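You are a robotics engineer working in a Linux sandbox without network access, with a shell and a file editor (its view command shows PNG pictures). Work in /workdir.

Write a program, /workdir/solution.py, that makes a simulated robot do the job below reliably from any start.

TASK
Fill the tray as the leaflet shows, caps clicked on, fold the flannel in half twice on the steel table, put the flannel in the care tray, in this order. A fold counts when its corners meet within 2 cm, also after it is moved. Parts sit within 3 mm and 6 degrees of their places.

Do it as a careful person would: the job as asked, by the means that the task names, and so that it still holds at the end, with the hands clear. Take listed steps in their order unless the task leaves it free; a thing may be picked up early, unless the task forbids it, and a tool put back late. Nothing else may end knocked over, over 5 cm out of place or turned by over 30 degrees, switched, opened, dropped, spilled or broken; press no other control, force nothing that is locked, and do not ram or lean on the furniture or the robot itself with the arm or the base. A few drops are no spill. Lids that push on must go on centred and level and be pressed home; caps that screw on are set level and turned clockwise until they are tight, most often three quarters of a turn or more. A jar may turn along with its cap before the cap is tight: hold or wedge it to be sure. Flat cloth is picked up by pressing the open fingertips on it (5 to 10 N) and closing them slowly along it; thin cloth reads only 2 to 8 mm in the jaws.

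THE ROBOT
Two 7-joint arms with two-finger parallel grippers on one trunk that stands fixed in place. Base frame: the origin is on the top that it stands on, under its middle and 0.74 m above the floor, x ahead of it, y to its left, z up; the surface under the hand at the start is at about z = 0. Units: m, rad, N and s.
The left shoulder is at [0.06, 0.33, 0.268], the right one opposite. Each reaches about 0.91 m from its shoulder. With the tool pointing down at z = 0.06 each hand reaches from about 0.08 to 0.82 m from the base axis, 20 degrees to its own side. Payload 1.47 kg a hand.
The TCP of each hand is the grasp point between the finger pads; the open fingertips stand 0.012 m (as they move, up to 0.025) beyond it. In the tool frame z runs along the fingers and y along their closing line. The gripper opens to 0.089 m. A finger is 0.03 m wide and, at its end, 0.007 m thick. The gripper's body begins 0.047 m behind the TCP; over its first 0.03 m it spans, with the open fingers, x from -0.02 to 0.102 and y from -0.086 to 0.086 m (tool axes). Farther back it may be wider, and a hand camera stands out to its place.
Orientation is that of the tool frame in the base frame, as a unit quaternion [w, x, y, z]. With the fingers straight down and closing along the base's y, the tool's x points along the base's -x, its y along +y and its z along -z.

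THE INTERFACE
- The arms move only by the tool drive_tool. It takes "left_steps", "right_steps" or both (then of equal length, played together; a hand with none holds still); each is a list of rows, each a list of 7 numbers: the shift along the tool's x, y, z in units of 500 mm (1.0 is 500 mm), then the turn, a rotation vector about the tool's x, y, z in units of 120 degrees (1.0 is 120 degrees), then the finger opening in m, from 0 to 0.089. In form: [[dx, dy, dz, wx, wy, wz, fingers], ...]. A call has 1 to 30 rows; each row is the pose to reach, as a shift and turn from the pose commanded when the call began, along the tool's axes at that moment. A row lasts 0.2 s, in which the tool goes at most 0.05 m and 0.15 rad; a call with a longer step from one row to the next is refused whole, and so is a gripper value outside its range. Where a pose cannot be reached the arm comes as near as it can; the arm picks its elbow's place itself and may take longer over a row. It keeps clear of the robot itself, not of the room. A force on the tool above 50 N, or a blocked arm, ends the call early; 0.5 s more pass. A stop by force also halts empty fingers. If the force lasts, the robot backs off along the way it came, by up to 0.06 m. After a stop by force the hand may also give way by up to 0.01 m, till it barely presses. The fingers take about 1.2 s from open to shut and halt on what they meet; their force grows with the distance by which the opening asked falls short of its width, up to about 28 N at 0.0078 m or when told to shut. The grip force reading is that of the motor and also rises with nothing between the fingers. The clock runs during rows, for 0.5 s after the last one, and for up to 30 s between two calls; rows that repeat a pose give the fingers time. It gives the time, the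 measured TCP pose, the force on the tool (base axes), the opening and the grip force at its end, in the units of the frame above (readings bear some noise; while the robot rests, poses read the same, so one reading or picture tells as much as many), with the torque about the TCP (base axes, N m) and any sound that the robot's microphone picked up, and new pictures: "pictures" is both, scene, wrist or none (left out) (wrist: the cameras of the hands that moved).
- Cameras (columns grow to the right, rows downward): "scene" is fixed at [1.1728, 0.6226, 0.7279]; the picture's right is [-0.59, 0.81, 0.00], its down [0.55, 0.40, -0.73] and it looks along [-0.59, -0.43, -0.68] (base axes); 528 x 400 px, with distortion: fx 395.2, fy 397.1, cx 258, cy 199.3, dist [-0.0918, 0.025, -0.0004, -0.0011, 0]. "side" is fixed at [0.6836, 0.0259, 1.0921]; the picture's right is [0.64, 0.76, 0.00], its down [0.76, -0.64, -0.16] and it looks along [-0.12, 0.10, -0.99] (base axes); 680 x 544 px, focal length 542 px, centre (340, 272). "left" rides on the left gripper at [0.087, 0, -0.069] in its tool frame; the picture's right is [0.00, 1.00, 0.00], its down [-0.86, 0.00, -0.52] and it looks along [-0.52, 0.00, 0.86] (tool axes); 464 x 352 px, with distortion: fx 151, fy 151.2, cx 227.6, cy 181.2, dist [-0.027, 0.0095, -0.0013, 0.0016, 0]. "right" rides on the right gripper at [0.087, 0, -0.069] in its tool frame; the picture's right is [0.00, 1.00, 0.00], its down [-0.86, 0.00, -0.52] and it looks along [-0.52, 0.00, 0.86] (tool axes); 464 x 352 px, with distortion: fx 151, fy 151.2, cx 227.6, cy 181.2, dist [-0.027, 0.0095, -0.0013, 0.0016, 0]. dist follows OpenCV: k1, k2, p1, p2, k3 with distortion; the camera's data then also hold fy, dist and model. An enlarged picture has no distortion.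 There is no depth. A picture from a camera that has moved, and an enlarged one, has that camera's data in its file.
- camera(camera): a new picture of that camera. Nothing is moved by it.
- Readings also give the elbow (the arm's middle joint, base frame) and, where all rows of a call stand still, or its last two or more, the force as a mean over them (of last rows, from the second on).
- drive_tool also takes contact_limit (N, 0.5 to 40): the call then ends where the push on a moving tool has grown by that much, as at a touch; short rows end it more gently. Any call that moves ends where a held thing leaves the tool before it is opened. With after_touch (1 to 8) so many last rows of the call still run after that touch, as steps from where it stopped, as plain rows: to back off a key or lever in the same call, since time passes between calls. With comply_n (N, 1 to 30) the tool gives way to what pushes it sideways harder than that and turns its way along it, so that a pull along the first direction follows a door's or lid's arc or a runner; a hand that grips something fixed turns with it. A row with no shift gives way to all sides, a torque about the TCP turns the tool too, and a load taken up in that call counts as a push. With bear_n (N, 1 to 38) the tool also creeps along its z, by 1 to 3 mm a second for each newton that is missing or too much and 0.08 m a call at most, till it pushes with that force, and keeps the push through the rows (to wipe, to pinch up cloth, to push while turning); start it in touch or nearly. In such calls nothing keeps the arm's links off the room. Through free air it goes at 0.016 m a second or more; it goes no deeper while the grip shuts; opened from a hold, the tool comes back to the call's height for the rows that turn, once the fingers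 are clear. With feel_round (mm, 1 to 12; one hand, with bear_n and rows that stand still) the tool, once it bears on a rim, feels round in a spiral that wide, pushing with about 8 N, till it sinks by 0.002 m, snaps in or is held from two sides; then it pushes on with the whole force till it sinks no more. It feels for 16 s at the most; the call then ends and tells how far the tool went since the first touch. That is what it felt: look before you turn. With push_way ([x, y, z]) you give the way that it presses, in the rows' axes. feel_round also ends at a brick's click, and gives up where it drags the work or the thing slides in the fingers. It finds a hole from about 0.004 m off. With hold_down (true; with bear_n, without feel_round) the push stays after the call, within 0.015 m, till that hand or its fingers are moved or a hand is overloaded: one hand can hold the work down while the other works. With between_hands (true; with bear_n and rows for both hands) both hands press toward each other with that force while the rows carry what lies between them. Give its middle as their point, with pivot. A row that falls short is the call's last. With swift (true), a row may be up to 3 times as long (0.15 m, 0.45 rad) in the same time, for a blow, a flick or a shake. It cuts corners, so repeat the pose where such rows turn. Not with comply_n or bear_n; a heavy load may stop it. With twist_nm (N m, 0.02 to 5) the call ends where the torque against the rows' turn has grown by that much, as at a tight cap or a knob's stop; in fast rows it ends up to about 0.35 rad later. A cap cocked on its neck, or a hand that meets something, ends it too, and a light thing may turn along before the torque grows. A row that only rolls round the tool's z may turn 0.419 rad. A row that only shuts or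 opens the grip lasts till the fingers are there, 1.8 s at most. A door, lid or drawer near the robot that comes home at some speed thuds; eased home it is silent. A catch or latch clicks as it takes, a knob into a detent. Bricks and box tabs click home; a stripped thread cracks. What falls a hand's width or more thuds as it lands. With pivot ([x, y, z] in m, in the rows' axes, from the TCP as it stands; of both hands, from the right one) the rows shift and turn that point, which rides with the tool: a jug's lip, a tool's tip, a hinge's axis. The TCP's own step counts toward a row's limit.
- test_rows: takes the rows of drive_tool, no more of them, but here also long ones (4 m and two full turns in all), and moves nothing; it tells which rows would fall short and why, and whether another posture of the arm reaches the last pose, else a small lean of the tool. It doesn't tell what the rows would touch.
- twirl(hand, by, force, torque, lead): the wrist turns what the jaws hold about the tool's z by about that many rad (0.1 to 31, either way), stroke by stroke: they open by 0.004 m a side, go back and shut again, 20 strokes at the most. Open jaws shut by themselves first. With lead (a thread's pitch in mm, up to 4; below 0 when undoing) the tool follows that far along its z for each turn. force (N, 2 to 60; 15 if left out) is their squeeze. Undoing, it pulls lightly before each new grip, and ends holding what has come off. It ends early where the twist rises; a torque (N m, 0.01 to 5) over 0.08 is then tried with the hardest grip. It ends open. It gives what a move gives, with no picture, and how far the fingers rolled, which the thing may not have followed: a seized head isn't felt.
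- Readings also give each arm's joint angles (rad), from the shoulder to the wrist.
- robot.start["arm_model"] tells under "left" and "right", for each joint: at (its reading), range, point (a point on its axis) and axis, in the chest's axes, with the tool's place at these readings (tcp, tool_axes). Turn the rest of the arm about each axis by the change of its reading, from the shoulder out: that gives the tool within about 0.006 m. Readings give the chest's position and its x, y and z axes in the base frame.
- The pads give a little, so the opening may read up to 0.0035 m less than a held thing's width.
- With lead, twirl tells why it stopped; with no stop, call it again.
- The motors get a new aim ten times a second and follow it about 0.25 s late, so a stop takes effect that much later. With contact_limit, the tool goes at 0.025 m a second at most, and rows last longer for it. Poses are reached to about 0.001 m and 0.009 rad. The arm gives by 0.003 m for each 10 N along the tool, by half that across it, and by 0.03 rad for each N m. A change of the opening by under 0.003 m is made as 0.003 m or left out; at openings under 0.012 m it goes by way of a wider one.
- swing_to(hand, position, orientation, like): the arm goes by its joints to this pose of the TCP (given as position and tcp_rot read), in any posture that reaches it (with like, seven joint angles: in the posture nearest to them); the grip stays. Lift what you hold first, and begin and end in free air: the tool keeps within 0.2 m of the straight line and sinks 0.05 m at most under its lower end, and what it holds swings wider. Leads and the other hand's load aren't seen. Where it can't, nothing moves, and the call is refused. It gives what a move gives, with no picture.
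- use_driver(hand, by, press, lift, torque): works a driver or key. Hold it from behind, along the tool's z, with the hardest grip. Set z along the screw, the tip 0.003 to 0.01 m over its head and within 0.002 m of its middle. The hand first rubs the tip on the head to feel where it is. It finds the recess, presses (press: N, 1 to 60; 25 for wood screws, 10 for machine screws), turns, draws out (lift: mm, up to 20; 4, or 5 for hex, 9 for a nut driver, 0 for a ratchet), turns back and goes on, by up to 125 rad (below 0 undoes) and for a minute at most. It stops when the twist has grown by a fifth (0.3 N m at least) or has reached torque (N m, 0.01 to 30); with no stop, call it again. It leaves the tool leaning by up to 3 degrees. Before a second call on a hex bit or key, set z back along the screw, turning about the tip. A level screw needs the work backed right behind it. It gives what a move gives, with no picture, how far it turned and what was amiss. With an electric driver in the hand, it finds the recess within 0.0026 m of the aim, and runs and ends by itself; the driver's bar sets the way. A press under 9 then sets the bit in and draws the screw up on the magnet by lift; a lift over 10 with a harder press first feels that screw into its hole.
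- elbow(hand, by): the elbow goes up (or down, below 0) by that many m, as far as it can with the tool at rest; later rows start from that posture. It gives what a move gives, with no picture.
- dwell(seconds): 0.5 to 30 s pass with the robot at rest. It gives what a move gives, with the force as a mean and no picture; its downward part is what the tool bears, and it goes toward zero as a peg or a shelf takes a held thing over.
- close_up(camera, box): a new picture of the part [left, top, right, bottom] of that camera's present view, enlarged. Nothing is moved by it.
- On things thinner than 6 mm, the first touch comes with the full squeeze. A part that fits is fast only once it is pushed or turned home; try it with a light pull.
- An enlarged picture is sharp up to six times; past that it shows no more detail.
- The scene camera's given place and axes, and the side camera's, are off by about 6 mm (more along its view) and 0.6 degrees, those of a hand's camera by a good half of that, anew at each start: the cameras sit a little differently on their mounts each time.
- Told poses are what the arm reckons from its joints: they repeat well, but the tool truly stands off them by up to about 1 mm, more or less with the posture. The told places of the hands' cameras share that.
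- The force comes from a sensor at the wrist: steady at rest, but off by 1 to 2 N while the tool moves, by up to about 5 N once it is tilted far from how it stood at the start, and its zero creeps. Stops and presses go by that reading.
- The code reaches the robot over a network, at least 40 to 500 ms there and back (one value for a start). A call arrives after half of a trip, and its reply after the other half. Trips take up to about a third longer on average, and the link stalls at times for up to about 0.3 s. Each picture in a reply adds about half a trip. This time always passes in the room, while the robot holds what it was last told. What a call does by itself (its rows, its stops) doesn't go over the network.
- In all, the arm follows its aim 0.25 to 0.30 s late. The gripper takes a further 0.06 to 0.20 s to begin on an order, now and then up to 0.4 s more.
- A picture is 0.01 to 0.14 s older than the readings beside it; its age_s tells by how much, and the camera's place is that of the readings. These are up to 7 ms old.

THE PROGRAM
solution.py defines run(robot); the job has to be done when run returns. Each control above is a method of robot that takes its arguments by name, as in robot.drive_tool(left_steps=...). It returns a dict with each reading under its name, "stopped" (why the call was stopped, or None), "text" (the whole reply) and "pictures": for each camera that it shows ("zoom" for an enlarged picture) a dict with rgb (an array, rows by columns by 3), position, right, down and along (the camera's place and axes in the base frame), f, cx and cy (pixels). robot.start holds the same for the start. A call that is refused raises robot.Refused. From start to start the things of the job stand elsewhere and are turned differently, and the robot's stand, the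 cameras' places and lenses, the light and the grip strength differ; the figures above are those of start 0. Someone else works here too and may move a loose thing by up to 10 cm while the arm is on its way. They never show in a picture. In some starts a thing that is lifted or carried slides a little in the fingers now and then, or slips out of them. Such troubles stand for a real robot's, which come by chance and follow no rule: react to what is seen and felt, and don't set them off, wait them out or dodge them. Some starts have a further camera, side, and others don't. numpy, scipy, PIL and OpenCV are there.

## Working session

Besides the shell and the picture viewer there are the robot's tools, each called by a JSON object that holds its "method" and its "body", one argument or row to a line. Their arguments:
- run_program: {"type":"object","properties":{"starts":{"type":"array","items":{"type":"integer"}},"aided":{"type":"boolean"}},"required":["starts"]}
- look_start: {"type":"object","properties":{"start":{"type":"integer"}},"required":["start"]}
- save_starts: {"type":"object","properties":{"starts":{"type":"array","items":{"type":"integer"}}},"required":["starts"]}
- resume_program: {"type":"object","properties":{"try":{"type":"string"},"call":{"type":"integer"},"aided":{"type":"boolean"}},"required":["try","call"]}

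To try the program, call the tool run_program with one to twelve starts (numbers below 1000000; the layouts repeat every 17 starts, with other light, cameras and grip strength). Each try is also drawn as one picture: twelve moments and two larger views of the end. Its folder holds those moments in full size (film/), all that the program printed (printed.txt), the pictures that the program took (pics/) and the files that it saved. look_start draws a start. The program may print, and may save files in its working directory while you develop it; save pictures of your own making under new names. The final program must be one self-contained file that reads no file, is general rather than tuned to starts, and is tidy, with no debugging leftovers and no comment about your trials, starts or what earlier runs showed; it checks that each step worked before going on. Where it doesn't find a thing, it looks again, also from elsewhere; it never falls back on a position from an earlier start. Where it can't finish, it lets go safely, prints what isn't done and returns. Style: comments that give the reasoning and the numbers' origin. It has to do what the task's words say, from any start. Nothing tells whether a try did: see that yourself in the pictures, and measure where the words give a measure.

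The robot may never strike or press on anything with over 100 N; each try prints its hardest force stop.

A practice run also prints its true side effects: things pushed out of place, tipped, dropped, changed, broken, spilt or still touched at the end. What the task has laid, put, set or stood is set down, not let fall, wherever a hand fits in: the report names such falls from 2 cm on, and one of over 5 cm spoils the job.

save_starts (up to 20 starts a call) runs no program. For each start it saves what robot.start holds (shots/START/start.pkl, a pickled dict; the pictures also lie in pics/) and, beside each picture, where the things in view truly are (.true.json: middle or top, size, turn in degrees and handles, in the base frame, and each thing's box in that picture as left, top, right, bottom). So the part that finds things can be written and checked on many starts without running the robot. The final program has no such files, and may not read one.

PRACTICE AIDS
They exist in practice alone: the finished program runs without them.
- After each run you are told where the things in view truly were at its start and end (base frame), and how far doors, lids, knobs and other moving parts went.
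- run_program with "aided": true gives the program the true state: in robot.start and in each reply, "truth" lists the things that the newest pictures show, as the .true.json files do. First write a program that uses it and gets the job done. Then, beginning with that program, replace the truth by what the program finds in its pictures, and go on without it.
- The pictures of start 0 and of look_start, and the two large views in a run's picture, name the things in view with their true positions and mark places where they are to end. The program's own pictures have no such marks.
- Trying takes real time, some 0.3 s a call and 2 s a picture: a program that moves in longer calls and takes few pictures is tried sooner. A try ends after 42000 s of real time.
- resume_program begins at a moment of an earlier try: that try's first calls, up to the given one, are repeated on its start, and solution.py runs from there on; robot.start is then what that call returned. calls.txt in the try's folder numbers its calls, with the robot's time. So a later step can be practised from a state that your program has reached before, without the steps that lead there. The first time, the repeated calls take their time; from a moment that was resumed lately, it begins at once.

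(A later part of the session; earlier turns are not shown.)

```bash
cd /workdir/w/src; cat a_head.py b_arms.py g_shape.py z_run.py
```

```text
"""Fill the care tray, cap the bottles, fold the flannel twice and lay it in the tray.

The leaflet shows each bottle in the socket that is ringed in its colour, and then
each cap on the bottle of its colour.  The left hand does that work and its camera
does the looking; the right hand joins in for the flannel.

A pose is [x, y, z, yaw, pitch, roll, opening].  Yaw is the heading of the hand's
camera side, and a positive pitch leans the fingers toward that side.  In a pose
that is asked for, KEEP leaves a value as it is.  Units are m, rad and N.
"""
from contextlib import suppress
from dataclasses import dataclass, field, replace
from functools import cached_property

import cv2
import numpy as np
from scipy.ndimage import gaussian_filter, label, maximum_filter
from scipy.optimize import least_squares
from scipy.spatial import cKDTree
from scipy.spatial.distance import cdist
from scipy.spatial.transform import Rotation

rad = np.radians
KEEP = np.nan
UP = np.array([0.0, 0.0, 1.0])
FLAT = np.eye(3)[:2]
SQUARE = np.array([[-1.0, -1], [1, -1], [1, 1], [-1, 1]])

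# The robot, from its description.
HANDS = ("left", "right")
SHOULDER = {"left": np.array([0.06, 0.33, 0.268]), "right": np.array([0.06, -0.33, 0.268])}
CAMERA_AT = np.array([0.087, 0.0, -0.069])
CAMERA_AXES = np.array([[0, 1, 0], [-0.8557, 0, -0.5174], [-0.5174, 0, 0.8557]])
WIDE = 0.089

# The tray, measured in its own frame: x runs along the row of sockets.
TRAY_HALF = np.array([0.125, 0.1375])
DECK_Z = 0.035  # with the rings on it
FLOOR_Z = 0.004
SEAT_Z = 0.012  # the bottom of a socket
ROW_Y = -0.109
BAY_Y = 0.0275
BAY_HALF = np.array([0.12, 0.105])
SOCKET_X = {"orange": -0.0940, "blue": -0.0483, "white": -0.0005, "yellow": 0.0513, "red": 0.0970}
RING_EDGES = (0.0008, 0.0041)  # a ring's inner and outer edge, beyond its bottle's radius

# The parts, measured in close pictures: a bottle's radius, height, neck radius and
# shoulder height, and its cap's radius and height.
SIZES = {
    "orange": (0.015, 0.084, 0.009, 0.066, 0.015, 0.026),
    "blue": (0.013, 0.072, 0.007, 0.056, 0.013, 0.024),
    "white": (0.019, 0.052, 0.016, 0.044, 0.020, 0.016),
    "yellow": (0.017, 0.066, 0.013, 0.056, 0.017, 0.018),
    "red": (0.011, 0.076, 0.008, 0.064, 0.012, 0.020),
}

# Hue (middle, half width, in degrees) and least saturation of each colour.
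HUES = {
    "red": (2, 12, 0.35),
    "orange": (24, 10, 0.40),
    "yellow": (50, 15, 0.40),
    "green": (115, 40, 0.14),
    "blue": (222, 16, 0.38),
}


class Trouble(Exception):
    """A step did not work."""


class Refusal(Trouble):
    """The robot would not take a call, and nothing moved."""


def unit(vector):
    return vector / np.maximum(np.linalg.norm(vector, axis=-1, keepdims=True), 1e-12)


def way(angle):
    return np.stack([np.cos(angle), np.sin(angle)], -1)


def heading(vector):
    return np.arctan2(vector[1], vector[0])


def across(vector):
    """The vector turned a quarter to the left."""
    return np.stack([-vector[..., 1], vector[..., 0]], -1)


def nearest_turn(angle, near, period=2 * np.pi):
    """The angle, plus the multiple of period that brings it closest to near."""
    return near + (angle - near + period / 2) % period - period / 2


def at_height(points, z):
    points = np.asarray(points, float)[..., :2]
    return np.concatenate([points, np.broadcast_to(z, points.shape[:-1])[..., None]], -1)


def grid(*axes):
    return np.stack(np.meshgrid(*axes, indexing="ij"), -1).reshape(-1, len(axes))


def span(reach, step):
    count = int(round(reach / step))
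    return np.arange(-count, count + 1) * step


def largest_patch(mask, size):
    """The largest patch of a mask, without what is thinner than this many cells."""
    patches, _ = label(cv2.morphologyEx(mask.astype(np.uint8), cv2.MORPH_OPEN, np.ones((size, size), np.uint8)))
    return patches == 1 + np.bincount(patches.ravel(), minlength=2)[1:].argmax()


def best(options):
    """Of (score, thing) pairs, the pair with the highest score."""
    return max(options, key=lambda option: option[0])


def tool_axes(yaw, pitch=0.0, roll=0.0):
    down = Rotation.from_euler("z", yaw).as_matrix() * [1, -1, -1]
    return down @ Rotation.from_euler("YX", [pitch, roll]).as_matrix()


def azimuth(hand, point):
    return heading(np.asarray(point)[:2] - SHOULDER[hand][:2])


def tip_length(opening):
    """How far the fingertips stand beyond the TCP; they swing forward as they shut."""
    return np.interp(opening, [0, 0.03, 0.05, 0.07, WIDE], [0.025, 0.0248, 0.0227, 0.0185, 0.012])


# ---------------------------------------------------------------- moving


class Arms:
    """The robot's controls, with poses in the base frame and the newest readings."""

    def __init__(self, robot):
        self.robot = robot
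        self.now = dict(robot.start)
        self.heard = []
        self.opening = {hand: min(WIDE, robot.start[hand + "_width"]) for hand in HANDS}

    def call(self, control, **arguments):
        try:
            reply = getattr(self.robot, control)(**arguments)
        except self.robot.Refused as refusal:
            raise Refusal(refusal) from None
        self.now.update(reply)
        self.heard += reply.get("heard", "").replace(",", " ").split()
        return reply

    def position(self, hand):
        return np.array(self.now[hand + "_position"], float)

    def axes(self, hand):
        return Rotation.from_quat(np.roll(self.now[hand + "_tcp_rot"], -1)).as_matrix()

    def joints(self, hand):
        return np.array(self.now[hand + "_joint angles"], float)

    def width(self, hand):
        return self.now[hand + "_width"]

    def pose(self, hand):
        """The present pose, with the yaw unwound as the last joint has it."""
        axes, position = self.axes(hand), self.position(hand)
        wound = azimuth(hand, position) + self.joints(hand)[6] * (1 if hand == "left" else -1)
        yaw = nearest_turn(np.arctan2(axes[0, 1], -axes[1, 1]), wound)
        pitch, roll, _ = Rotation.from_matrix(tool_axes(yaw).T @ axes).as_euler("YXZ")
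        return np.array([*position, yaw, pitch, roll, self.opening[hand]])

    def rows(self, paths, step):
        """Each hand's list of poses, cut into rows along straight lines and in step."""
        rows = {hand: [self.pose(hand)] for hand in paths}
        for goals in zip(*paths.values()):
            legs = [np.nan_to_num(np.array(goal, float) - rows[hand][-1]) for hand, goal in zip(paths, goals)]
            need = max(max(np.linalg.norm(leg[:3]) / step, np.abs(leg[3:6]).sum() / 0.14) for leg in legs)
            count = max(1, int(np.ceil(need)))
            for hand, leg in zip(paths, legs):
                rows[hand] += list(rows[hand][-1] + np.outer(np.arange(1, count + 1) / count, leg))
        return {hand: np.array(poses[1:]) for hand, poses in rows.items()}

    def move(self, paths, step=0.045, **options):
        """Take each hand through its poses.  Only a contact_limit may end that early."""
        rows = self.rows(paths, step)
        while True:
            # A call has 30 rows at most, and its turn must stay under half a circle.
            count = min(30, *(np.sum(np.cumprod(np.abs(poses[:, 3] - self.pose(hand)[3]) < 2.7))
                              for hand, poses in rows.items()))
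            steps = {hand + "_steps": self.steps(hand, poses[:count]) for hand, poses in rows.items()}
            aims = {hand: poses[count - 1] for hand, poses in rows.items()}
            reply = self.call("drive_tool", **steps, **options)
            for hand, poses in rows.items():
                self.opening[hand] = aims[hand][6]
                rows[hand] = poses[count:]
            if reply["stopped"] and "contact_limit" not in options:
                raise Trouble(reply["stopped"])
            if "out of reach" in reply["text"] and not self.arrived(aims):
                raise Trouble("the arm does not get there")
            if reply["stopped"] or not len(rows[hand]):
                return reply

    def arrived(self, aims):
        return all(np.linalg.norm(self.position(hand) - pose[:3]) < 0.004
                   and np.trace(self.axes(hand).T @ tool_axes(*pose[3:6])) > 1 + 2 * np.cos(0.04) for hand, pose in aims.items())

    def steps(self, hand, poses):
        """Poses as the rows of drive_tool: shifts in 0.5 m and turns in 120 degrees."""
        position, axes = self.position(hand), self.axes(hand)
        return [np.r_[(pose[:3] - position) @ axes / 0.5,
                      Rotation.from_matrix(axes.T @ tool_axes(*pose[3:6])).as_rotvec() / rad(120),
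                      np.clip(pose[6], 0, WIDE)].tolist() for pose in poses]

    def to(self, hand, xy=(KEEP, KEEP), z=KEEP, yaw=KEEP, pitch=KEEP, roll=KEEP, opening=KEEP, **options):
        return self.move({hand: [[*xy[:2], z, yaw, pitch, roll, opening]]}, **options)

    def fingers(self, hands, opening):
        for hand in hands:
            self.opening[hand] = opening
        return self.call("drive_tool", **{hand + "_steps": [[0, 0, 0, 0, 0, 0, opening]] for hand in hands})

    def links(self, hand, joints):
        """The TCP, the tool's axes and each joint's point and axis, by the robot's arm model."""
        model = self.robot.start["arm_model"][hand]
        turn, shift = np.eye(3), np.array(self.robot.start["chest position"], float)
        points, axes = np.array(model["point"]), unit(np.array(model["axis"]))
        for i, angle in enumerate(joints - model["at"]):
            own = turn @ cv2.Rodrigues(axes[i] * angle)[0]
            shift = shift + (turn - own) @ points[i]
            turn = own
            points[i], axes[i] = turn @ points[i] + shift, turn @ axes[i]
        return turn @ model["tcp"] + shift, turn @ np.array(model["tool_axes"]).T, points, axes

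    def solve(self, hand, joints, pose, free=slice(None), rounds=2):
        """The joint angles for a pose, by the least change of the free joints."""
        joints = np.array(joints)
        for _ in range(rounds):
            position, turned, points, axes = self.links(hand, joints)
            miss = np.r_[pose[:3] - position, cv2.Rodrigues(tool_axes(*pose[3:6]) @ turned.T)[0].ravel()]
            rates = np.c_[np.cross(axes, position - points), axes][free].T
            change = rates.T @ np.linalg.solve(rates @ rates.T + 1e-4 * np.eye(6), miss)
            joints[free] += change / max(1.0, np.abs(change).max() / 0.4)
        return joints

    def foresee(self, hand, joints, path):
        """The joint angles along a path: the robot, too, changes its joints as little as it can."""
        course = [joints]
        for pose in self.rows({hand: path}, 0.045)[hand]:
            course.append(self.solve(hand, course[-1], pose))
        return course

    def twisted(self, hand, pose, twist):
        """Joint angles for a pose, elbow up, with the upper arm twisted by this much."""
        toward, side = azimuth(hand, pose), 1 if hand == "left" else -1
        joints = np.array([-side * toward, 0.3, 0, 1.8, 0, 1.0, side * (pose[3] - toward)])
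        for share in (0, 0.5, 1):
            joints[2] = share * twist
            joints = self.solve(hand, joints, pose, [0, 1, 3, 4, 5, 6], 8)
        return joints

    def swing(self, hand, joints):
        """Change to this posture with the tool where it is; tells whether the robot did."""
        try:
            reply = self.call("swing_to", hand=hand, position=self.now[hand + "_position"],
                              orientation=self.now[hand + "_tcp_rot"], like=joints.tolist())
        except Refusal:
            return False
        if reply["stopped"]:
            raise Trouble(reply["stopped"])
        return True



# ---------------------------------------------------------------- the flannel's shape

SIDE = 0.3  # of the spread flannel's outline, as measured
STRIDE = 0.002
MEET = 0.02  # how near the corners have to meet
# By the number of folds: the outline's length and width, the least and most that a side may be over that,
# and how blunt a corner may be.  Corners that miss each other by 2 cm make a side 1 cm longer.
NEAT = {0: ((SIDE, SIDE), -0.012, 0.015, 0.009),
        1: ((SIDE, 0.148), -0.012, 0.016, 0.012),
        2: ((0.148, 0.148), -0.014, 0.02, 0.018)}


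class Shape:
    """The flannel's outline on a level plane, as points that run round it to the left."""

    def __init__(self, view, image, xy, z):
        self.view = view
        steps = span(0.3, 0.001)
        cells = at_height(xy + grid(steps, steps).reshape(len(steps), -1, 2), z)
        shown = view.shows(cells)
        patch = largest_patch((view.sample(image, cells) > 0.5) & shown, 3)
        if patch.sum() < 1000:
            raise Trouble("the flannel is not to be seen")
        self.whole = not (maximum_filter(patch, 7) & ~shown).any()
        contour = cv2.findContours(patch.astype(np.uint8), cv2.RETR_EXTERNAL, cv2.CHAIN_APPROX_NONE)[0][0]
        self.area = cv2.contourArea(contour) * 1e-6
        points = gaussian_filter(cells[contour[:, 0, 1], contour[:, 0, 0], :2], (1.5, 0), mode="wrap")
        lengths = np.cumsum(np.linalg.norm(points - np.roll(points, 1, 0), axis=1))
        self.points = np.transpose([np.interp(np.arange(0, lengths[-1], STRIDE), lengths, values, period=lengths[-1])
                                    for values in points.T])
        self.middle = (self.points.min(0) + self.points.max(0)) / 2

    def chords(self, reach):
        """From each point, the ways to the points this far back and ahead along the outline."""
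        return [unit(np.roll(self.points, side * round(reach / STRIDE), 0) - self.points) for side in (1, -1)]

    def bend(self, reach):
        """How far the outline turns left at each point, taken over this reach."""
        back, ahead = self.chords(reach)
        return nearest_turn(heading(ahead.T) - heading(-back.T), 0)

    def inward(self, index):
        """The way that halves the corner at a point."""
        back, ahead = self.chords(0.03)
        return heading(across(ahead[index] - back[index]))

    @cached_property
    def tips(self):
        """By its point's number, how much each tip looks like a true corner (1) and not like a fold's end."""
        bends = [self.bend(reach) for reach in (0.012, 0.025, 0.05)]
        likeness = np.mean([np.minimum(bend / rad(full), 1) for bend, full in zip(bends, (70, 80, 90))], 0)
        peaks = (bends[1] == maximum_filter(bends[1], 25, mode="wrap")) & (bends[1] > rad(35))
        return {index: likeness[index] for index in np.flatnonzero(peaks)}

    def run(self, first, second):
        """The numbers of the points from one to another."""
        return np.arange(first, first + (second - first) % len(self.points)) % len(self.points)

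    def edge_likeness(self, first, second):
        """The outline from one corner to the next is as long as the flannel's side and has no notch: 0 at best."""
        run = self.run(first, second)
        notch = max(0, -self.bend(0.025)[run].min() - rad(15))
        return -abs(len(run) * STRIDE - SIDE) / 0.3 - 0.2 * notch

    def corners(self, yaw):
        """Where its four sides meet, round to the left from the hind right corner as seen along this heading."""
        turn = nearest_turn(rad(cv2.minAreaRect(self.points.astype(np.float32))[2]), yaw, np.pi / 2)
        ends = np.argmax(self.points @ Frame(np.zeros(2), turn).to_base(SQUARE).T, 0)
        lines = []
        for first, second in zip(ends, np.roll(ends, -1)):
            side = self.points[np.append(self.run(first, second), [second] * 2)]
            dx, dy, x, y = cv2.fitLine(side.astype(np.float32), cv2.DIST_L1, 0, 1e-4, 1e-3).ravel()
            lines.append([-dy, dx, dy * x - dx * y])
        meets = np.cross(np.roll(lines, 1, 0), lines)
        return meets[:, :2] / np.where(meets[:, 2:] == 0, 1e-9, meets[:, 2:])

    def sides(self, yaw):
        corners = self.corners(yaw)
        return np.linalg.norm(np.roll(corners, -1, 0) - corners, axis=1)

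    def is_folded(self, folds, yaw):
        """Whether it is the rectangle that so many neat folds make, the first of them along this heading."""
        size, least, most, blunt = NEAT[folds]
        excess = self.sides(yaw) - np.tile(size, 2)
        # A dog-ear shows as an outline that falls short of a corner.
        return least < excess.min() and excess.max() < most and cdist(self.corners(yaw), self.points).min(1).max() < blunt

    def hem(self, corner, outward, aside, z, clear, least):
        """How far in from a corner the top layer ends: there the shadow under its edge begins."""
        inward, side = np.arange(0.075, -0.008, -0.0005), np.arange(0, 0.025, 0.001)
        shade, steps = np.log(self.view.rgb + 8).mean(2), 0
        for slant in span(0.2, 0.05):
            cells = corner - np.add.outer(inward, slant * side)[..., None] * outward - np.outer(clear + side, aside)
            steps = np.maximum(steps, np.abs(gaussian_filter(self.view.sample(shade, at_height(cells, z)).mean(1), 2, order=1)))
        first = np.argmax(np.append(steps[:-1] > least, True))
        return inward[first + steps[first:first + 8].argmax()]

    def mismatch(self, yaw, z):
        """Of the twice folded flannel, how far the lower corners stand out from the top one, which is at this height."""
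        corners = self.corners(yaw)
        outward = unit(corners[0] + corners[3] - corners[1] - corners[2])
        aside = across(outward)
        # The weave makes steps of 0.008 in the shade, the layer's end 0.04 and its side 0.02.
        short = self.hem(corners[0], outward, aside, z, 0.017, 0.022)
        narrow = self.hem(corners[0], aside, outward, z, short + 0.006, 0.014)
        ways = (self.points - corners[0]) @ np.array([outward, aside]).T + [short, narrow]
        # The outline rounds the corners off by 1.5 mm.
        return np.linalg.norm(ways[(ways > [-0.003, -0.012]).all(1)], axis=1).max(initial=0) + 0.0015


# ---------------------------------------------------------------- the job


def run(robot):
    arms, scene = Arms(robot), Scene()
    eyes, pilot = Eyes(arms), Pilot(arms, scene)
    scout = Scout(arms, eyes, scene, pilot)
    filler, folder = (worker(arms, eyes, scene, pilot, scout) for worker in (Filler, Folder))
    try:
        arms.move({"left": [[KEEP, KEEP, SURVEY_Z + 0.02, KEEP, KEEP, KEEP, WIDE]],
                   "right": [[KEEP, KEEP, ASIDE["right"][2], KEEP, KEEP, KEEP, KEEP]]})
        arms.move({"right": [ASIDE["right"]]})
        scout.take_stock()
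        filler.fill()
        folder.fold_and_stow()
        print("Done: the tray is filled and the folded flannel lies in it.")
    except Trouble as trouble:
        undone = [f"placing the {part}" for part in PARTS if part not in scene.placed]
        print(f"Stopped: {trouble}.  Not done: {', '.join(undone + ['folding and stowing the flannel'])}.")
        with suppress(Trouble):
            filler.free_hand() if filler.hold else folder.put_back()
```

```bash
cd /workdir/w/src; cat e_pilot.py e_scout.py; cat ../dev.py
```

```text
# ---------------------------------------------------------------- getting about

TRAVEL_Z = 0.145  # the fingertips clear the tallest capped bottle by 2 cm
SWING_Z = 0.21  # a change of posture may dip the tool by 5 cm
# Where each hand is out of the other's way, and the right one out of the pictures.
ASIDE = {"left": np.array([0.58, 0.32, 0.33, rad(-30), 0, 0, WIDE]), "right": np.array([0.3, -0.56, 0.3, rad(20), 0, 0, 0.06])}
TWISTS = (-0.8, -0.4, 0.0, 0.4, 0.8)
# Balls (x, y, z, radius) that fill out the mast between the arms, and a hand in its tool frame.
MAST = np.r_[[[0, 0, 0.03, 0.05], [0, 0, 0.07, 0.045]], np.linspace([-0.01, 0, 0.11, 0.025], [-0.13, 0, 0.6, 0.025], 15)]
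HAND_BALLS = np.concatenate([grid([0], [-0.04, 0.04], [0], [0.025]), grid([0], [-0.05, 0, 0.05], [-0.07, -0.12], [0.038]),
                             grid([0.075], [0], [-0.075], [0.035]), grid([0], [0], [-0.17, -0.22], [0.048])])


class Pilot:
    """Takes a hand from place to place over the things, and minds its elbow.

    The upper arm's twist creeps with every trip of the hand.  Left alone, the
    elbow would end up in the leaflet or down on the table.
    """

    def __init__(self, arms, scene):
        self.arms, self.scene = arms, scene

    def strain(self, hand, course):
        """How awkward a run of joint angles is: 0 is easy, 1 is worth a change of posture."""
        course = np.array(course)
        strain = 4 * max(0, np.abs(course[:, 2]).max() - 0.9) + 4 * max(0, np.abs(course[:, 6]).max() - 2.85)
        strain += 4 * max(0, np.abs(course[:, 4]).max() - 1.3)
        gap = 0.03
        for joints in course[::2]:
            _, _, points, axes = self.arms.links(hand, joints)
            upper = np.outer([0, 0.2, 0.4, 0.7, 1], points[2] - SHOULDER[hand]) + SHOULDER[hand]
            # The links are 0.047 in radius; the first third of the upper arm runs 0.062 aside.
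            body = np.concatenate([upper, upper[:3] - 0.062 * axes[1], np.linspace(points[3], points[4], 4)])
            gap = min(gap, body[:, 2].min() - 0.16)
            if self.scene.leaflet:
                gap = min(gap, self.scene.leaflet.distance(body).min() - 0.047)
        return strain + (0.03 - gap) / 0.005

    def ease(self, hand, path):
        """Take the posture, here in free air, in which the path ahead is easiest."""
        arms = self.arms
        now = self.strain(hand, arms.foresee(hand, arms.joints(hand), path))
        if now < 1:
            return
        postures = [arms.twisted(hand, arms.pose(hand), twist) for twist in TWISTS]
        strains = [self.strain(hand, arms.foresee(hand, joints, path)) + 0.2 * abs(joints[2]) for joints in postures]
        for index in np.argsort(strains):
            if strains[index] > now - 0.6:
                return
            if arms.position(hand)[2] < SWING_Z - 0.01:
                arms.to(hand, z=SWING_Z)
            if arms.swing(hand, arms.twisted(hand, arms.pose(hand), TWISTS[index])):
                return

    def balls(self, hand, pose):
        """Middles and radii of balls that fill out the hand, the wrist, the forearm and the shoulder at a pose."""
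        _, _, points, _ = self.arms.links(hand, self.arms.twisted(hand, pose, 0.0))
        middles = np.concatenate([pose[:3] + HAND_BALLS[:, :3] @ tool_axes(*pose[3:6]).T,
                                  np.linspace(points[3], points[4], 6), points[5:],
                                  at_height([SHOULDER[hand]] * 4, [0.04, 0.12, 0.2, 0.28])])
        return np.c_[middles, np.r_[HAND_BALLS[:, 3], [0.05] * 8, [0.07] * 4]]

    def apart(self, poses):
        """The least gap between the two arms, and from them to the mast, at a pose for each hand."""
        left, right = (self.balls(hand, np.array(poses[hand])) for hand in HANDS)
        return min((cdist(some[:, :3], others[:, :3]) - some[:, 3:] - others[:, 3]).min()
                   for some, others in ((left, right), (left, MAST), (right, MAST)))

    def route(self, hand, pose, over):
        """Up to a height, across and down to the pose."""
        start, goal = self.arms.pose(hand), np.array(pose, float)
        start[2] = max(start[2], over, goal[2])
        goal[2] = max(over, goal[2])
        path = [start]
        # Turned round with a steep pitch, the wrist would go through straight.
        if max(abs(start[4]), abs(goal[4])) > rad(35):
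            path += [np.r_[start[:4], 0, start[5:]], np.r_[goal[:4], 0, goal[5:]]]
        # Close by its shoulder the arm would fold up, so the way bends round that.
        middle = (start[:2] + goal[:2]) / 2 - SHOULDER[hand][:2]
        if np.linalg.norm(middle) < 0.22:
            path.insert(len(path) // 2 + 1, np.r_[SHOULDER[hand][:2] + 0.25 * unit(middle), (start + goal)[2:4] / 2, 0, 0, KEEP])
        return path + [goal, pose]

    def travel(self, hand, pose, over=TRAVEL_Z, then=(), step=0.045):
        """Go to a pose over the things; then is the path that is meant to follow."""
        self.ease(hand, self.route(hand, pose, over) + list(then))
        self.arms.move({hand: self.route(hand, pose, over)}, step)

# ---------------------------------------------------------------- looking about

PARTS = [Part(colour, kind) for kind in ("bottle", "cap") for colour in SOCKET_X]
FALLEN = [-UP, *at_height(way(rad(np.arange(0, 360, 20))), 0)]
SURVEY_Z = 0.357  # over the leaflet's top
# Where the camera goes for a survey (degrees and distance from the shoulder): first, and if that fails.
STATIONS = (((-50, 0.55), (-15, 0.55), (20, 0.55)), ((25, 0.4), (5, 0.7), (-20, 0.38), (-60, 0.38)))
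TILES = (0, 0, 0.625, 0.625), (0.375, 0, 1, 0.625)  # the part of a picture that the gripper leaves free


def evidence(match):
    """Outline points that match speak for a pose, and those that don't against it."""
    return np.sum(match - 0.2)


class Scout:
    """Carries the left hand's camera about and keeps the scene up to date."""

    def __init__(self, arms, eyes, scene, pilot):
        self.arms, self.eyes, self.scene, self.pilot = arms, eyes, scene, pilot
        self.shunned = []  # guesses that a close look has refuted
        self.options = []

    def station(self, xy, z, pitch=rad(18), opening=KEEP):
        """A pose at a height with the camera over a place, or as near as the arm gets."""
        yaw, shoulder = azimuth("left", xy), SHOULDER["left"][:2]
        for distance in np.arange(max(np.linalg.norm(xy - shoulder), 0.3), 0.2, -0.02):
            axes = tool_axes(yaw, pitch)
            position = at_height(shoulder + distance * way(yaw) - (axes @ CAMERA_AT)[:2], z)
            if reachable("left", position, axes):
                break
        return np.array([*position, yaw, pitch, 0, opening])

    def survey(self, stations):
        views = []
        for turn, distance in stations:
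            self.pilot.travel("left", self.station(SHOULDER["left"][:2] + distance * way(rad(turn)), SURVEY_Z, opening=WIDE))
            whole = self.eyes.whole()
            views += [whole, *(self.eyes.enlarged(np.tile(whole.size, 2) * tile) for tile in TILES)]
        return views

    def take_stock(self):
        """Find everything for the first time."""
        scene, views = self.scene, []
        for stations in STATIONS:
            views += self.survey(stations)
            scene.find_table(views[::3])
            if scene.find_leaflet(views[::3]) and scene.find_tray(views):
                break
        else:
            raise Trouble("the leaflet or the tray is not to be seen")
        self.calibrate()
        for view in views:
            view.set_mount(self.eyes.mount)
        self.sort_out(views)

    def calibrate(self):
        """Find how the camera sits on its mount: seen from all sides, the rings must stay where they are."""
        tray, seen = self.scene.tray, []
        middle = tray.socket("white")
        for z, turn in ((0.24, -90), (0.24, 30), (0.24, 150), (0.145, 90), (0.145, -30), (0.145, -150)):
            self.pilot.travel("left", [*middle[:2], z, azimuth("left", middle) + rad(turn), 0, 0, WIDE])
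            view = self.eyes.close([tray.socket(colour) for colour in SOCKET_X], 0.03)
            _, rough = tray.fitted([sight(view, tray.outline())], 0.015, 0.15)
            for colour in SOCKET_X:
                shift, _, match = fit([sight(view, rough.ring(colour))], 0.003)
                if match.sum() > 0.35 * len(rough.ring(colour)[0]):
                    seen.append((view, colour, view.project(rough.socket(colour) + shift)))
        if len(seen) < 15:
            raise Trouble("the tray's rings are not to be seen")

        def misses(guess):
            # The mount is off by about 3.5 mm and 0.35 degrees; a ring is found within 0.3 mm.
            rows = [guess[:3] / 0.0035, guess[3:6] / 0.006]
            for view, colour, where in seen:
                view.set_mount(guess[:6])
                rows.append((view.project(Tray(guess[6:8], guess[8]).socket(colour)) - where) * view.pixel(middle) / 0.0003)
            return np.concatenate(rows)

        found = least_squares(misses, np.r_[np.zeros(6), tray.xy, tray.yaw], loss="soft_l1", x_scale=0.001).x
        self.eyes.mount, self.scene.tray = found[:6], Tray(found[6:8], found[8])

    def sort_out(self, views):
        """Find the flannel and the loose parts; what doesn't clearly stand may have fallen over."""
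        scene = self.scene
        scene.find_cloth(views)
        scene.loose, self.shunned = {}, []
        wanted = [part for part in PARTS if str(part) not in map(str, scene.placed)]
        self.options = [option for part in wanted for option in scene.guesses(part, views, [UP])]
        scene.assign(self.options, 0.3, [])
        self.options += [option for part in wanted if str(part) not in scene.loose
                         for option in scene.guesses(part, views, [UP, *FALLEN])]
        scene.assign(self.options, 0.12, [])

    def find_tray(self):
        for stations in STATIONS:
            views = self.survey(stations)
            if self.scene.find_tray(views):
                return views
        raise Trouble("the tray is not to be seen")

    def follow_tray(self, view, screens=()):
        """Keep up with the tray, which creeps when it is pressed; tells whether it is still about there."""
        scene = self.scene
        screens = [*scene.others(), *screens]
        for reach in (0.007, 0.015):
            sights = [scene.seat(part).sight(view, [scene.tray, *screens]) for part in scene.placed]
            match, tray = scene.tray.fitted([sight(view, scene.tray.outline(), screens), *sights], reach, 0.2)
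            # In its place it matches by 0.23 or more, elsewhere by about 0.1.
            if match > 0.2:
                scene.tray = tray
                return True
            view = self.eyes.close(at_height(scene.tray.xy, DECK_Z), 0.18)
        return False

    def recognise(self, guesses, views, reach, shifts=FLAT, turns=()):
        """A part as these close views show it near one of the guesses, or None."""
        screens = [self.scene.tray, self.scene.heap, *self.scene.others(*guesses)]
        options = []
        for guess in guesses:
            _, guess = guess.fitted(views, reach, screens, shifts, turns)
            match, guess = guess.fitted(views, 0.002, screens, shifts, turns)
            options.append((evidence(match), match.sum() / (len(match) + 5), guess))
        _, match, guess = best(options)
        return guess if match > 0.24 and guess.tint(views, screens) > 0.3 else None

    def inspect(self, part):
        """Look at a guess from three sides, and find how the part stands or lies there."""
        views = []
        for turn in (-120, 0, 120):
            xy = part.middle[:2] + 0.09 * way(azimuth("left", part.middle) + rad(turn))
            pose = self.station(xy, TRAVEL_Z + 0.01, opening=WIDE)
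            if self.scene.room(pose[:3] + hand_points(WIDE) @ tool_axes(*pose[3:6]).T, [], False) > 0:
                self.pilot.travel("left", pose)
                views.append(self.eyes.close(part.middle, 0.07))
        if not views:
            return None
        fits = [replace(part, axis=axis, base=part.middle - part.height / 2 * axis).fitted(
            views, 0.024, [self.scene.tray, self.scene.heap], np.eye(3), finest=0.0015) for axis in (UP, *FALLEN)]
        guess = best((evidence(match), guess) for match, guess in fits)[1]
        tilts = np.linalg.svd(guess.axis[None])[2][1:]
        found = self.recognise([guess, guess.flipped()], views, 0.006, np.eye(3), tilts)
        return found if found and found.middle[2] > min(found.radius, found.height / 2) - 0.005 else None

    def search(self, part):
        """Make sure of a part whose place is in doubt, trying one guess after the other."""
        scene = self.scene
        for stations in (None, *STATIONS[::-1]):
            if stations:
                self.sort_out(self.survey(stations))
            for _ in range(3):
                if str(part) not in scene.loose:
                    break
                found = self.inspect(scene.loose[str(part)])
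                if found:
                    scene.loose[str(part)] = found
                    return
                self.shunned.append(scene.loose.pop(str(part)))
                scene.assign(self.options, 0.12, self.shunned)
        raise Trouble("it is not to be seen")
import pickle,traceback,builtins
np.set_printoptions(precision=3,suppress=True,linewidth=250)
LOG=open('log.txt','w'); DATA=[]; TRUTH={}; ST={'n':0,'tag':[],'arms':None,'shots':0}
def log(*a): LOG.write(f"[{ST['n']} {ST['arms'].now['t'] if ST['arms'] else 0:.0f}] "+' '.join(str(x) for x in a)+'\n'); LOG.flush()
def print(*a): log('PRINT',*a); builtins.print(*[str(x)[:150] for x in a])
NAME={('orange','bottle'):'antiseptic spray bottle',('blue','bottle'):'mouth drops bottle',('white','bottle'):'wound gel jar',('yellow','bottle'):'wound powder shaker',('red','bottle'):'swab tube'}
def tname(p): return NAME.get((p.colour,p.kind),str(p))
mm=lambda x:np.round(np.array(x)*1e3).astype(int).tolist()
_call=Arms.call
def call(self,control,**kw):
    ST['arms']=self; ST['n']+=1
    if self.now['t']>CAP: raise RuntimeError('time cap')
    try: r=_call(self,control,**kw)
    except Refusal as e: log('REFUSED',control,str(e)[:150]); raise
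    for t in r.get('truth') or []:
        o=TRUTH.get(t['name'])
        if o and 'centre' in t and t['name'] not in('flannel',ST.get('cur')) and np.linalg.norm(np.array(t['centre'])-o['centre'])>.004: log('   MOVED',t['name'],o['centre'],t['centre'])
        TRUTH[t['name']]=t
    st=r.get('stopped')
    if (st and 'as much as was asked' not in st) or r.get('heard') or control=='swing_to' or 'feel_round' in kw: log('   ',ST['tag'][-1:],control,'feel'*('feel_round' in kw),st and st[:150],r.get('heard',''))
    if 'short' in r.get('text',''): log('   SHORT',ST['tag'][-1:],[l[:200] for l in r['text'].splitlines() if 'short' in l][:1])
    return r
Arms.call=call
_view=Eyes.view
def view(self,picture):
    v=_view(self,picture)
    if picture['rgb'] is not self.arms.robot.start['pictures']['left']['rgb']:
        DATA.append(dict(n=ST['n'],tag='/'.join(ST['tag']),cur=ST.get('cur'),pic=dict(picture,rgb=cv2.imencode('.png',picture['rgb'])[1]),tool=v.tool,mount=self.mount,truth=dict(TRUTH)))
    return v
Eyes.view=view
def wrap(cls,name,after=None,before=None):
    f=getattr(cls,name)
    def g(s,*a,**k):
        ST['tag'].append(name)
        try:
            before and before(s,*a); o=f(s,*a,**k); after and after(s,o,*a); return o
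        finally: ST['tag'].pop()
    setattr(cls,name,g)
def err(p):
    t=TRUTH.get(tname(p)); return mm(p.middle-t['centre']) if t else '?'
def cloth(scene):
    t=TRUTH.get('flannel')
    return (mm(scene.table.to_own(t['own_corners'])),t['lies_open'],t['top_z']) if t else ''
def shot(s,tag,C,r=.2):
    if not SHOTS: return
    c=s.arms.robot.start['pictures']['scene']; d=np.array(C)-c['position']; z=d@c['along']; x=np.array([d@c['right'],d@c['down']])/z*c['f']+[c['cx'],c['cy']]; h=min(r/z*c['f'],199)*np.array([1.32,1]); x=np.clip(x,h,np.array([528,400])-h)
    p=s.arms.call('close_up',camera='scene',box=np.r_[x-h,x+h].astype(int).tolist())['pictures']['zoom']; cv2.imwrite(f"v_{ST['shots']:02d}_{tag}.png",p['rgb'][...,::-1]); ST['shots']+=1; log(' shot',tag,*cloth(s.scene))
SHOTS=True; CAP=1000
def dump(s):
    sc=s.scene; fr=lambda f:(f.xy,f.yaw)
    pickle.dump(dict(table=fr(sc.table),tray=fr(sc.tray),leaflet=fr(sc.leaflet),mount=s.eyes.mount,xy=getattr(s,'xy',None),tried=getattr(s,'tried',[]),opening=s.arms.opening,placed=[str(p) for p in sc.placed],
        start={k:(v if k!='pictures' else {c:dict(p,rgb=np.zeros((1,1,3))+0*np.zeros(1) if 0 else p['rgb'].shape) for c,p in v.items()}) for k,v in s.arms.robot.start.items() if k not in('truth','text')},now={k:v for k,v in s.arms.now.items() if k not in('truth','text','pictures','arm_model')}),open(f"state_{ST['n']}.pkl",'wb'))
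for n in('survey','calibrate','find_tray','search'): wrap(Scout,n)
for n in('pick','insert','set_down','nudge'): wrap(Filler,n,before=lambda s,*a,n=n:n in('set_down','nudge') and log(' ',n))
wrap(Scout,'sort_out',lambda s,o,*a:log('sort_out',{k:err(p) for k,p in s.scene.loose.items() if not p.upright or err(p)=='?' or np.abs(err(p)).max()>4},'missing',[str(p) for p in PARTS if str(p) not in s.scene.loose and str(p) not in map(str,s.scene.placed)]))
wrap(Scout,'inspect',lambda s,o,p:log('  inspect',p,err(p),'->',o and (o.axis,err(o))))
wrap(Scout,'take_stock',lambda s,o:log('stock table',s.scene.table,'tray',mm(s.scene.tray.xy-TRUTH['care tray']['centre'][:2]) if TRUTH else '','mount',s.eyes.mount*1e3))
wrap(Filler,'bring',lambda s,o,p,*a:log('placed',p,err(s.scene.seat(p))),lambda s,p,*a:ST.update(cur=tname(p)))
wrap(Filler,'confirm',lambda s,o,p,*a:err(o)!='?' and np.abs(err(o)).max()>2 and log('  confirm',p,err(o)))
wrap(Filler,'check_hold',lambda s,o,*a:log('  hold',err(s.carried()),'tilt',np.degrees(np.arccos(s.carried().axis[2])).round(1)))
wrap(Filler,'is_home',lambda s,o,p,*a:o or log('  not home',p))
wrap(Filler,'press',lambda s,o,p:log('  press',o))
wrap(Folder,'look',lambda s,o,f:(log('look',f,o.whole,'sides',mm(o.sides(s.scene.table.yaw)),'at',mm(s.scene.table.to_own(o.corners(s.scene.table.yaw))),'blunt',mm(cdist(o.corners(s.scene.table.yaw),o.points).min(1)),'area %.2f'%(o.area/.09),'mis',f==2 and mm(o.mismatch(s.yaw if s.scene.ground(o.middle) else s.scene.table.yaw,STACK_Z+s.scene.ground(o.middle))),*([gaps(s)] if gaps(s) else ['truth',*cloth(s.scene)])),dump(s)),lambda s,f:dump(s))
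wrap(Folder,'choose_tips',lambda s,o,sh:log(' tips',{h:(mm(s.scene.table.to_own(xy)),round(np.degrees(a-s.scene.table.yaw))) for h,(xy,a) in o.items()}))
wrap(Folder,'from_above',lambda s,o,xy,a:log(' above',mm(s.scene.table.to_own(o[0])),round(np.degrees(o[1]-s.scene.table.yaw))))
wrap(Folder,'take',lambda s,o,p,*a:log(' take',ST['tag'][-2:-1],{h:(s.arms.width(h),mm(s.scene.table.to_own(s.arms.position(h))),s.arms.now[h+'_force'][2]) for h in p}))
def gaps(s):
    "corner offsets from the bottom corner, in the frame (outward, aside) of the stack or the table"
    t=TRUTH.get('flannel')
    if not t: return ''
    k=s.scene.table.to_own(t['own_corners'])
    if cdist(k[:,:2],k[:,:2]).max()<.08:
        o=unit(k[:,:2].mean(0)-s.scene.table.to_own(t['centre'])[:2]); o=way(nearest_turn(heading(o)-np.pi/4,0)); o=way(nearest_turn(s.scene.tray.yaw-s.scene.table.yaw if s.scene.ground(t['centre'][:2]) else 0,heading(o),np.pi/2))
        k=k[ST['order']][[2,1,0,3]] if 'order' in ST else k[np.argsort(k[:,2])]; d=k[1:]-k[0]
        return f"STACK {mm(np.c_[d[:,:2]@o,d[:,:2]@across(o),d[:,2]])} max {mm(cdist(k[:,:2],k[:,:2]).max())} base {mm(k[0])}"
    if 'order' in ST and t['lies_open']<.6: k=k[ST['order']]; return f"STRIP {mm(np.array([k[0]-k[3],k[1]-k[2]])*[-1,-1,1])} base {mm(k[2])}"
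    return ''
def order(s):
    if 'flannel' in TRUTH: c=s.scene.table.to_own(TRUTH['flannel']['own_corners'])[:,:2]; ST['order']=np.roll(np.argmax((c-c.mean(0))@SQUARE.T,0),2)
wrap(Folder,'lay',lambda s,o,ps,z:(shot(s,'laid',[*np.mean([p.spot for p in ps.values()],0),0],.2 if len(ps)>1 else .15),log(' RES',ST['tag'][-2:-1],gaps(s))),
     lambda s,ps,z:(log(' lay',{h:(s.arms.width(h),mm(s.scene.table.to_own(s.arms.position(h)))) for h in ps}),len(ps)==1 and shot(s,'over',s.arms.position('left')*[1,1,0],.15)))
wrap(Folder,'put_back',before=lambda s:(log(' put_back',list(s.taken),[s.arms.width(h) for h in HANDS]),shot(s,'setback',[*s.site().xy,.1],.3)))
wrap(Folder,'corner',lambda s,o,e,*a:log(' corner',mm(s.scene.table.to_own(e)),'->',mm(s.scene.table.to_own(o))))
wrap(Folder,'draw_out',lambda s,o,p,*a:shot(s,'drawn',[*s.site().xy,0],.28))
wrap(Folder,'first_fold',before=lambda s,*a:order(s))
for n in('spread','peel','first_fold','second_fold','stow'): wrap(Folder,n,before=lambda s,*a,n=n:log(n))
_run=run
def run(robot):
    for t in robot.start.get('truth') or []: TRUTH[t['name']]=t
    try: globals().get('setup',lambda r:0)(robot); _run(robot)
    except Exception: print('CRASH',traceback.format_exc()[-140:]); log(traceback.format_exc())
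    finally: log('END'); pickle.dump(DATA,open('data.pkl','wb'))
```

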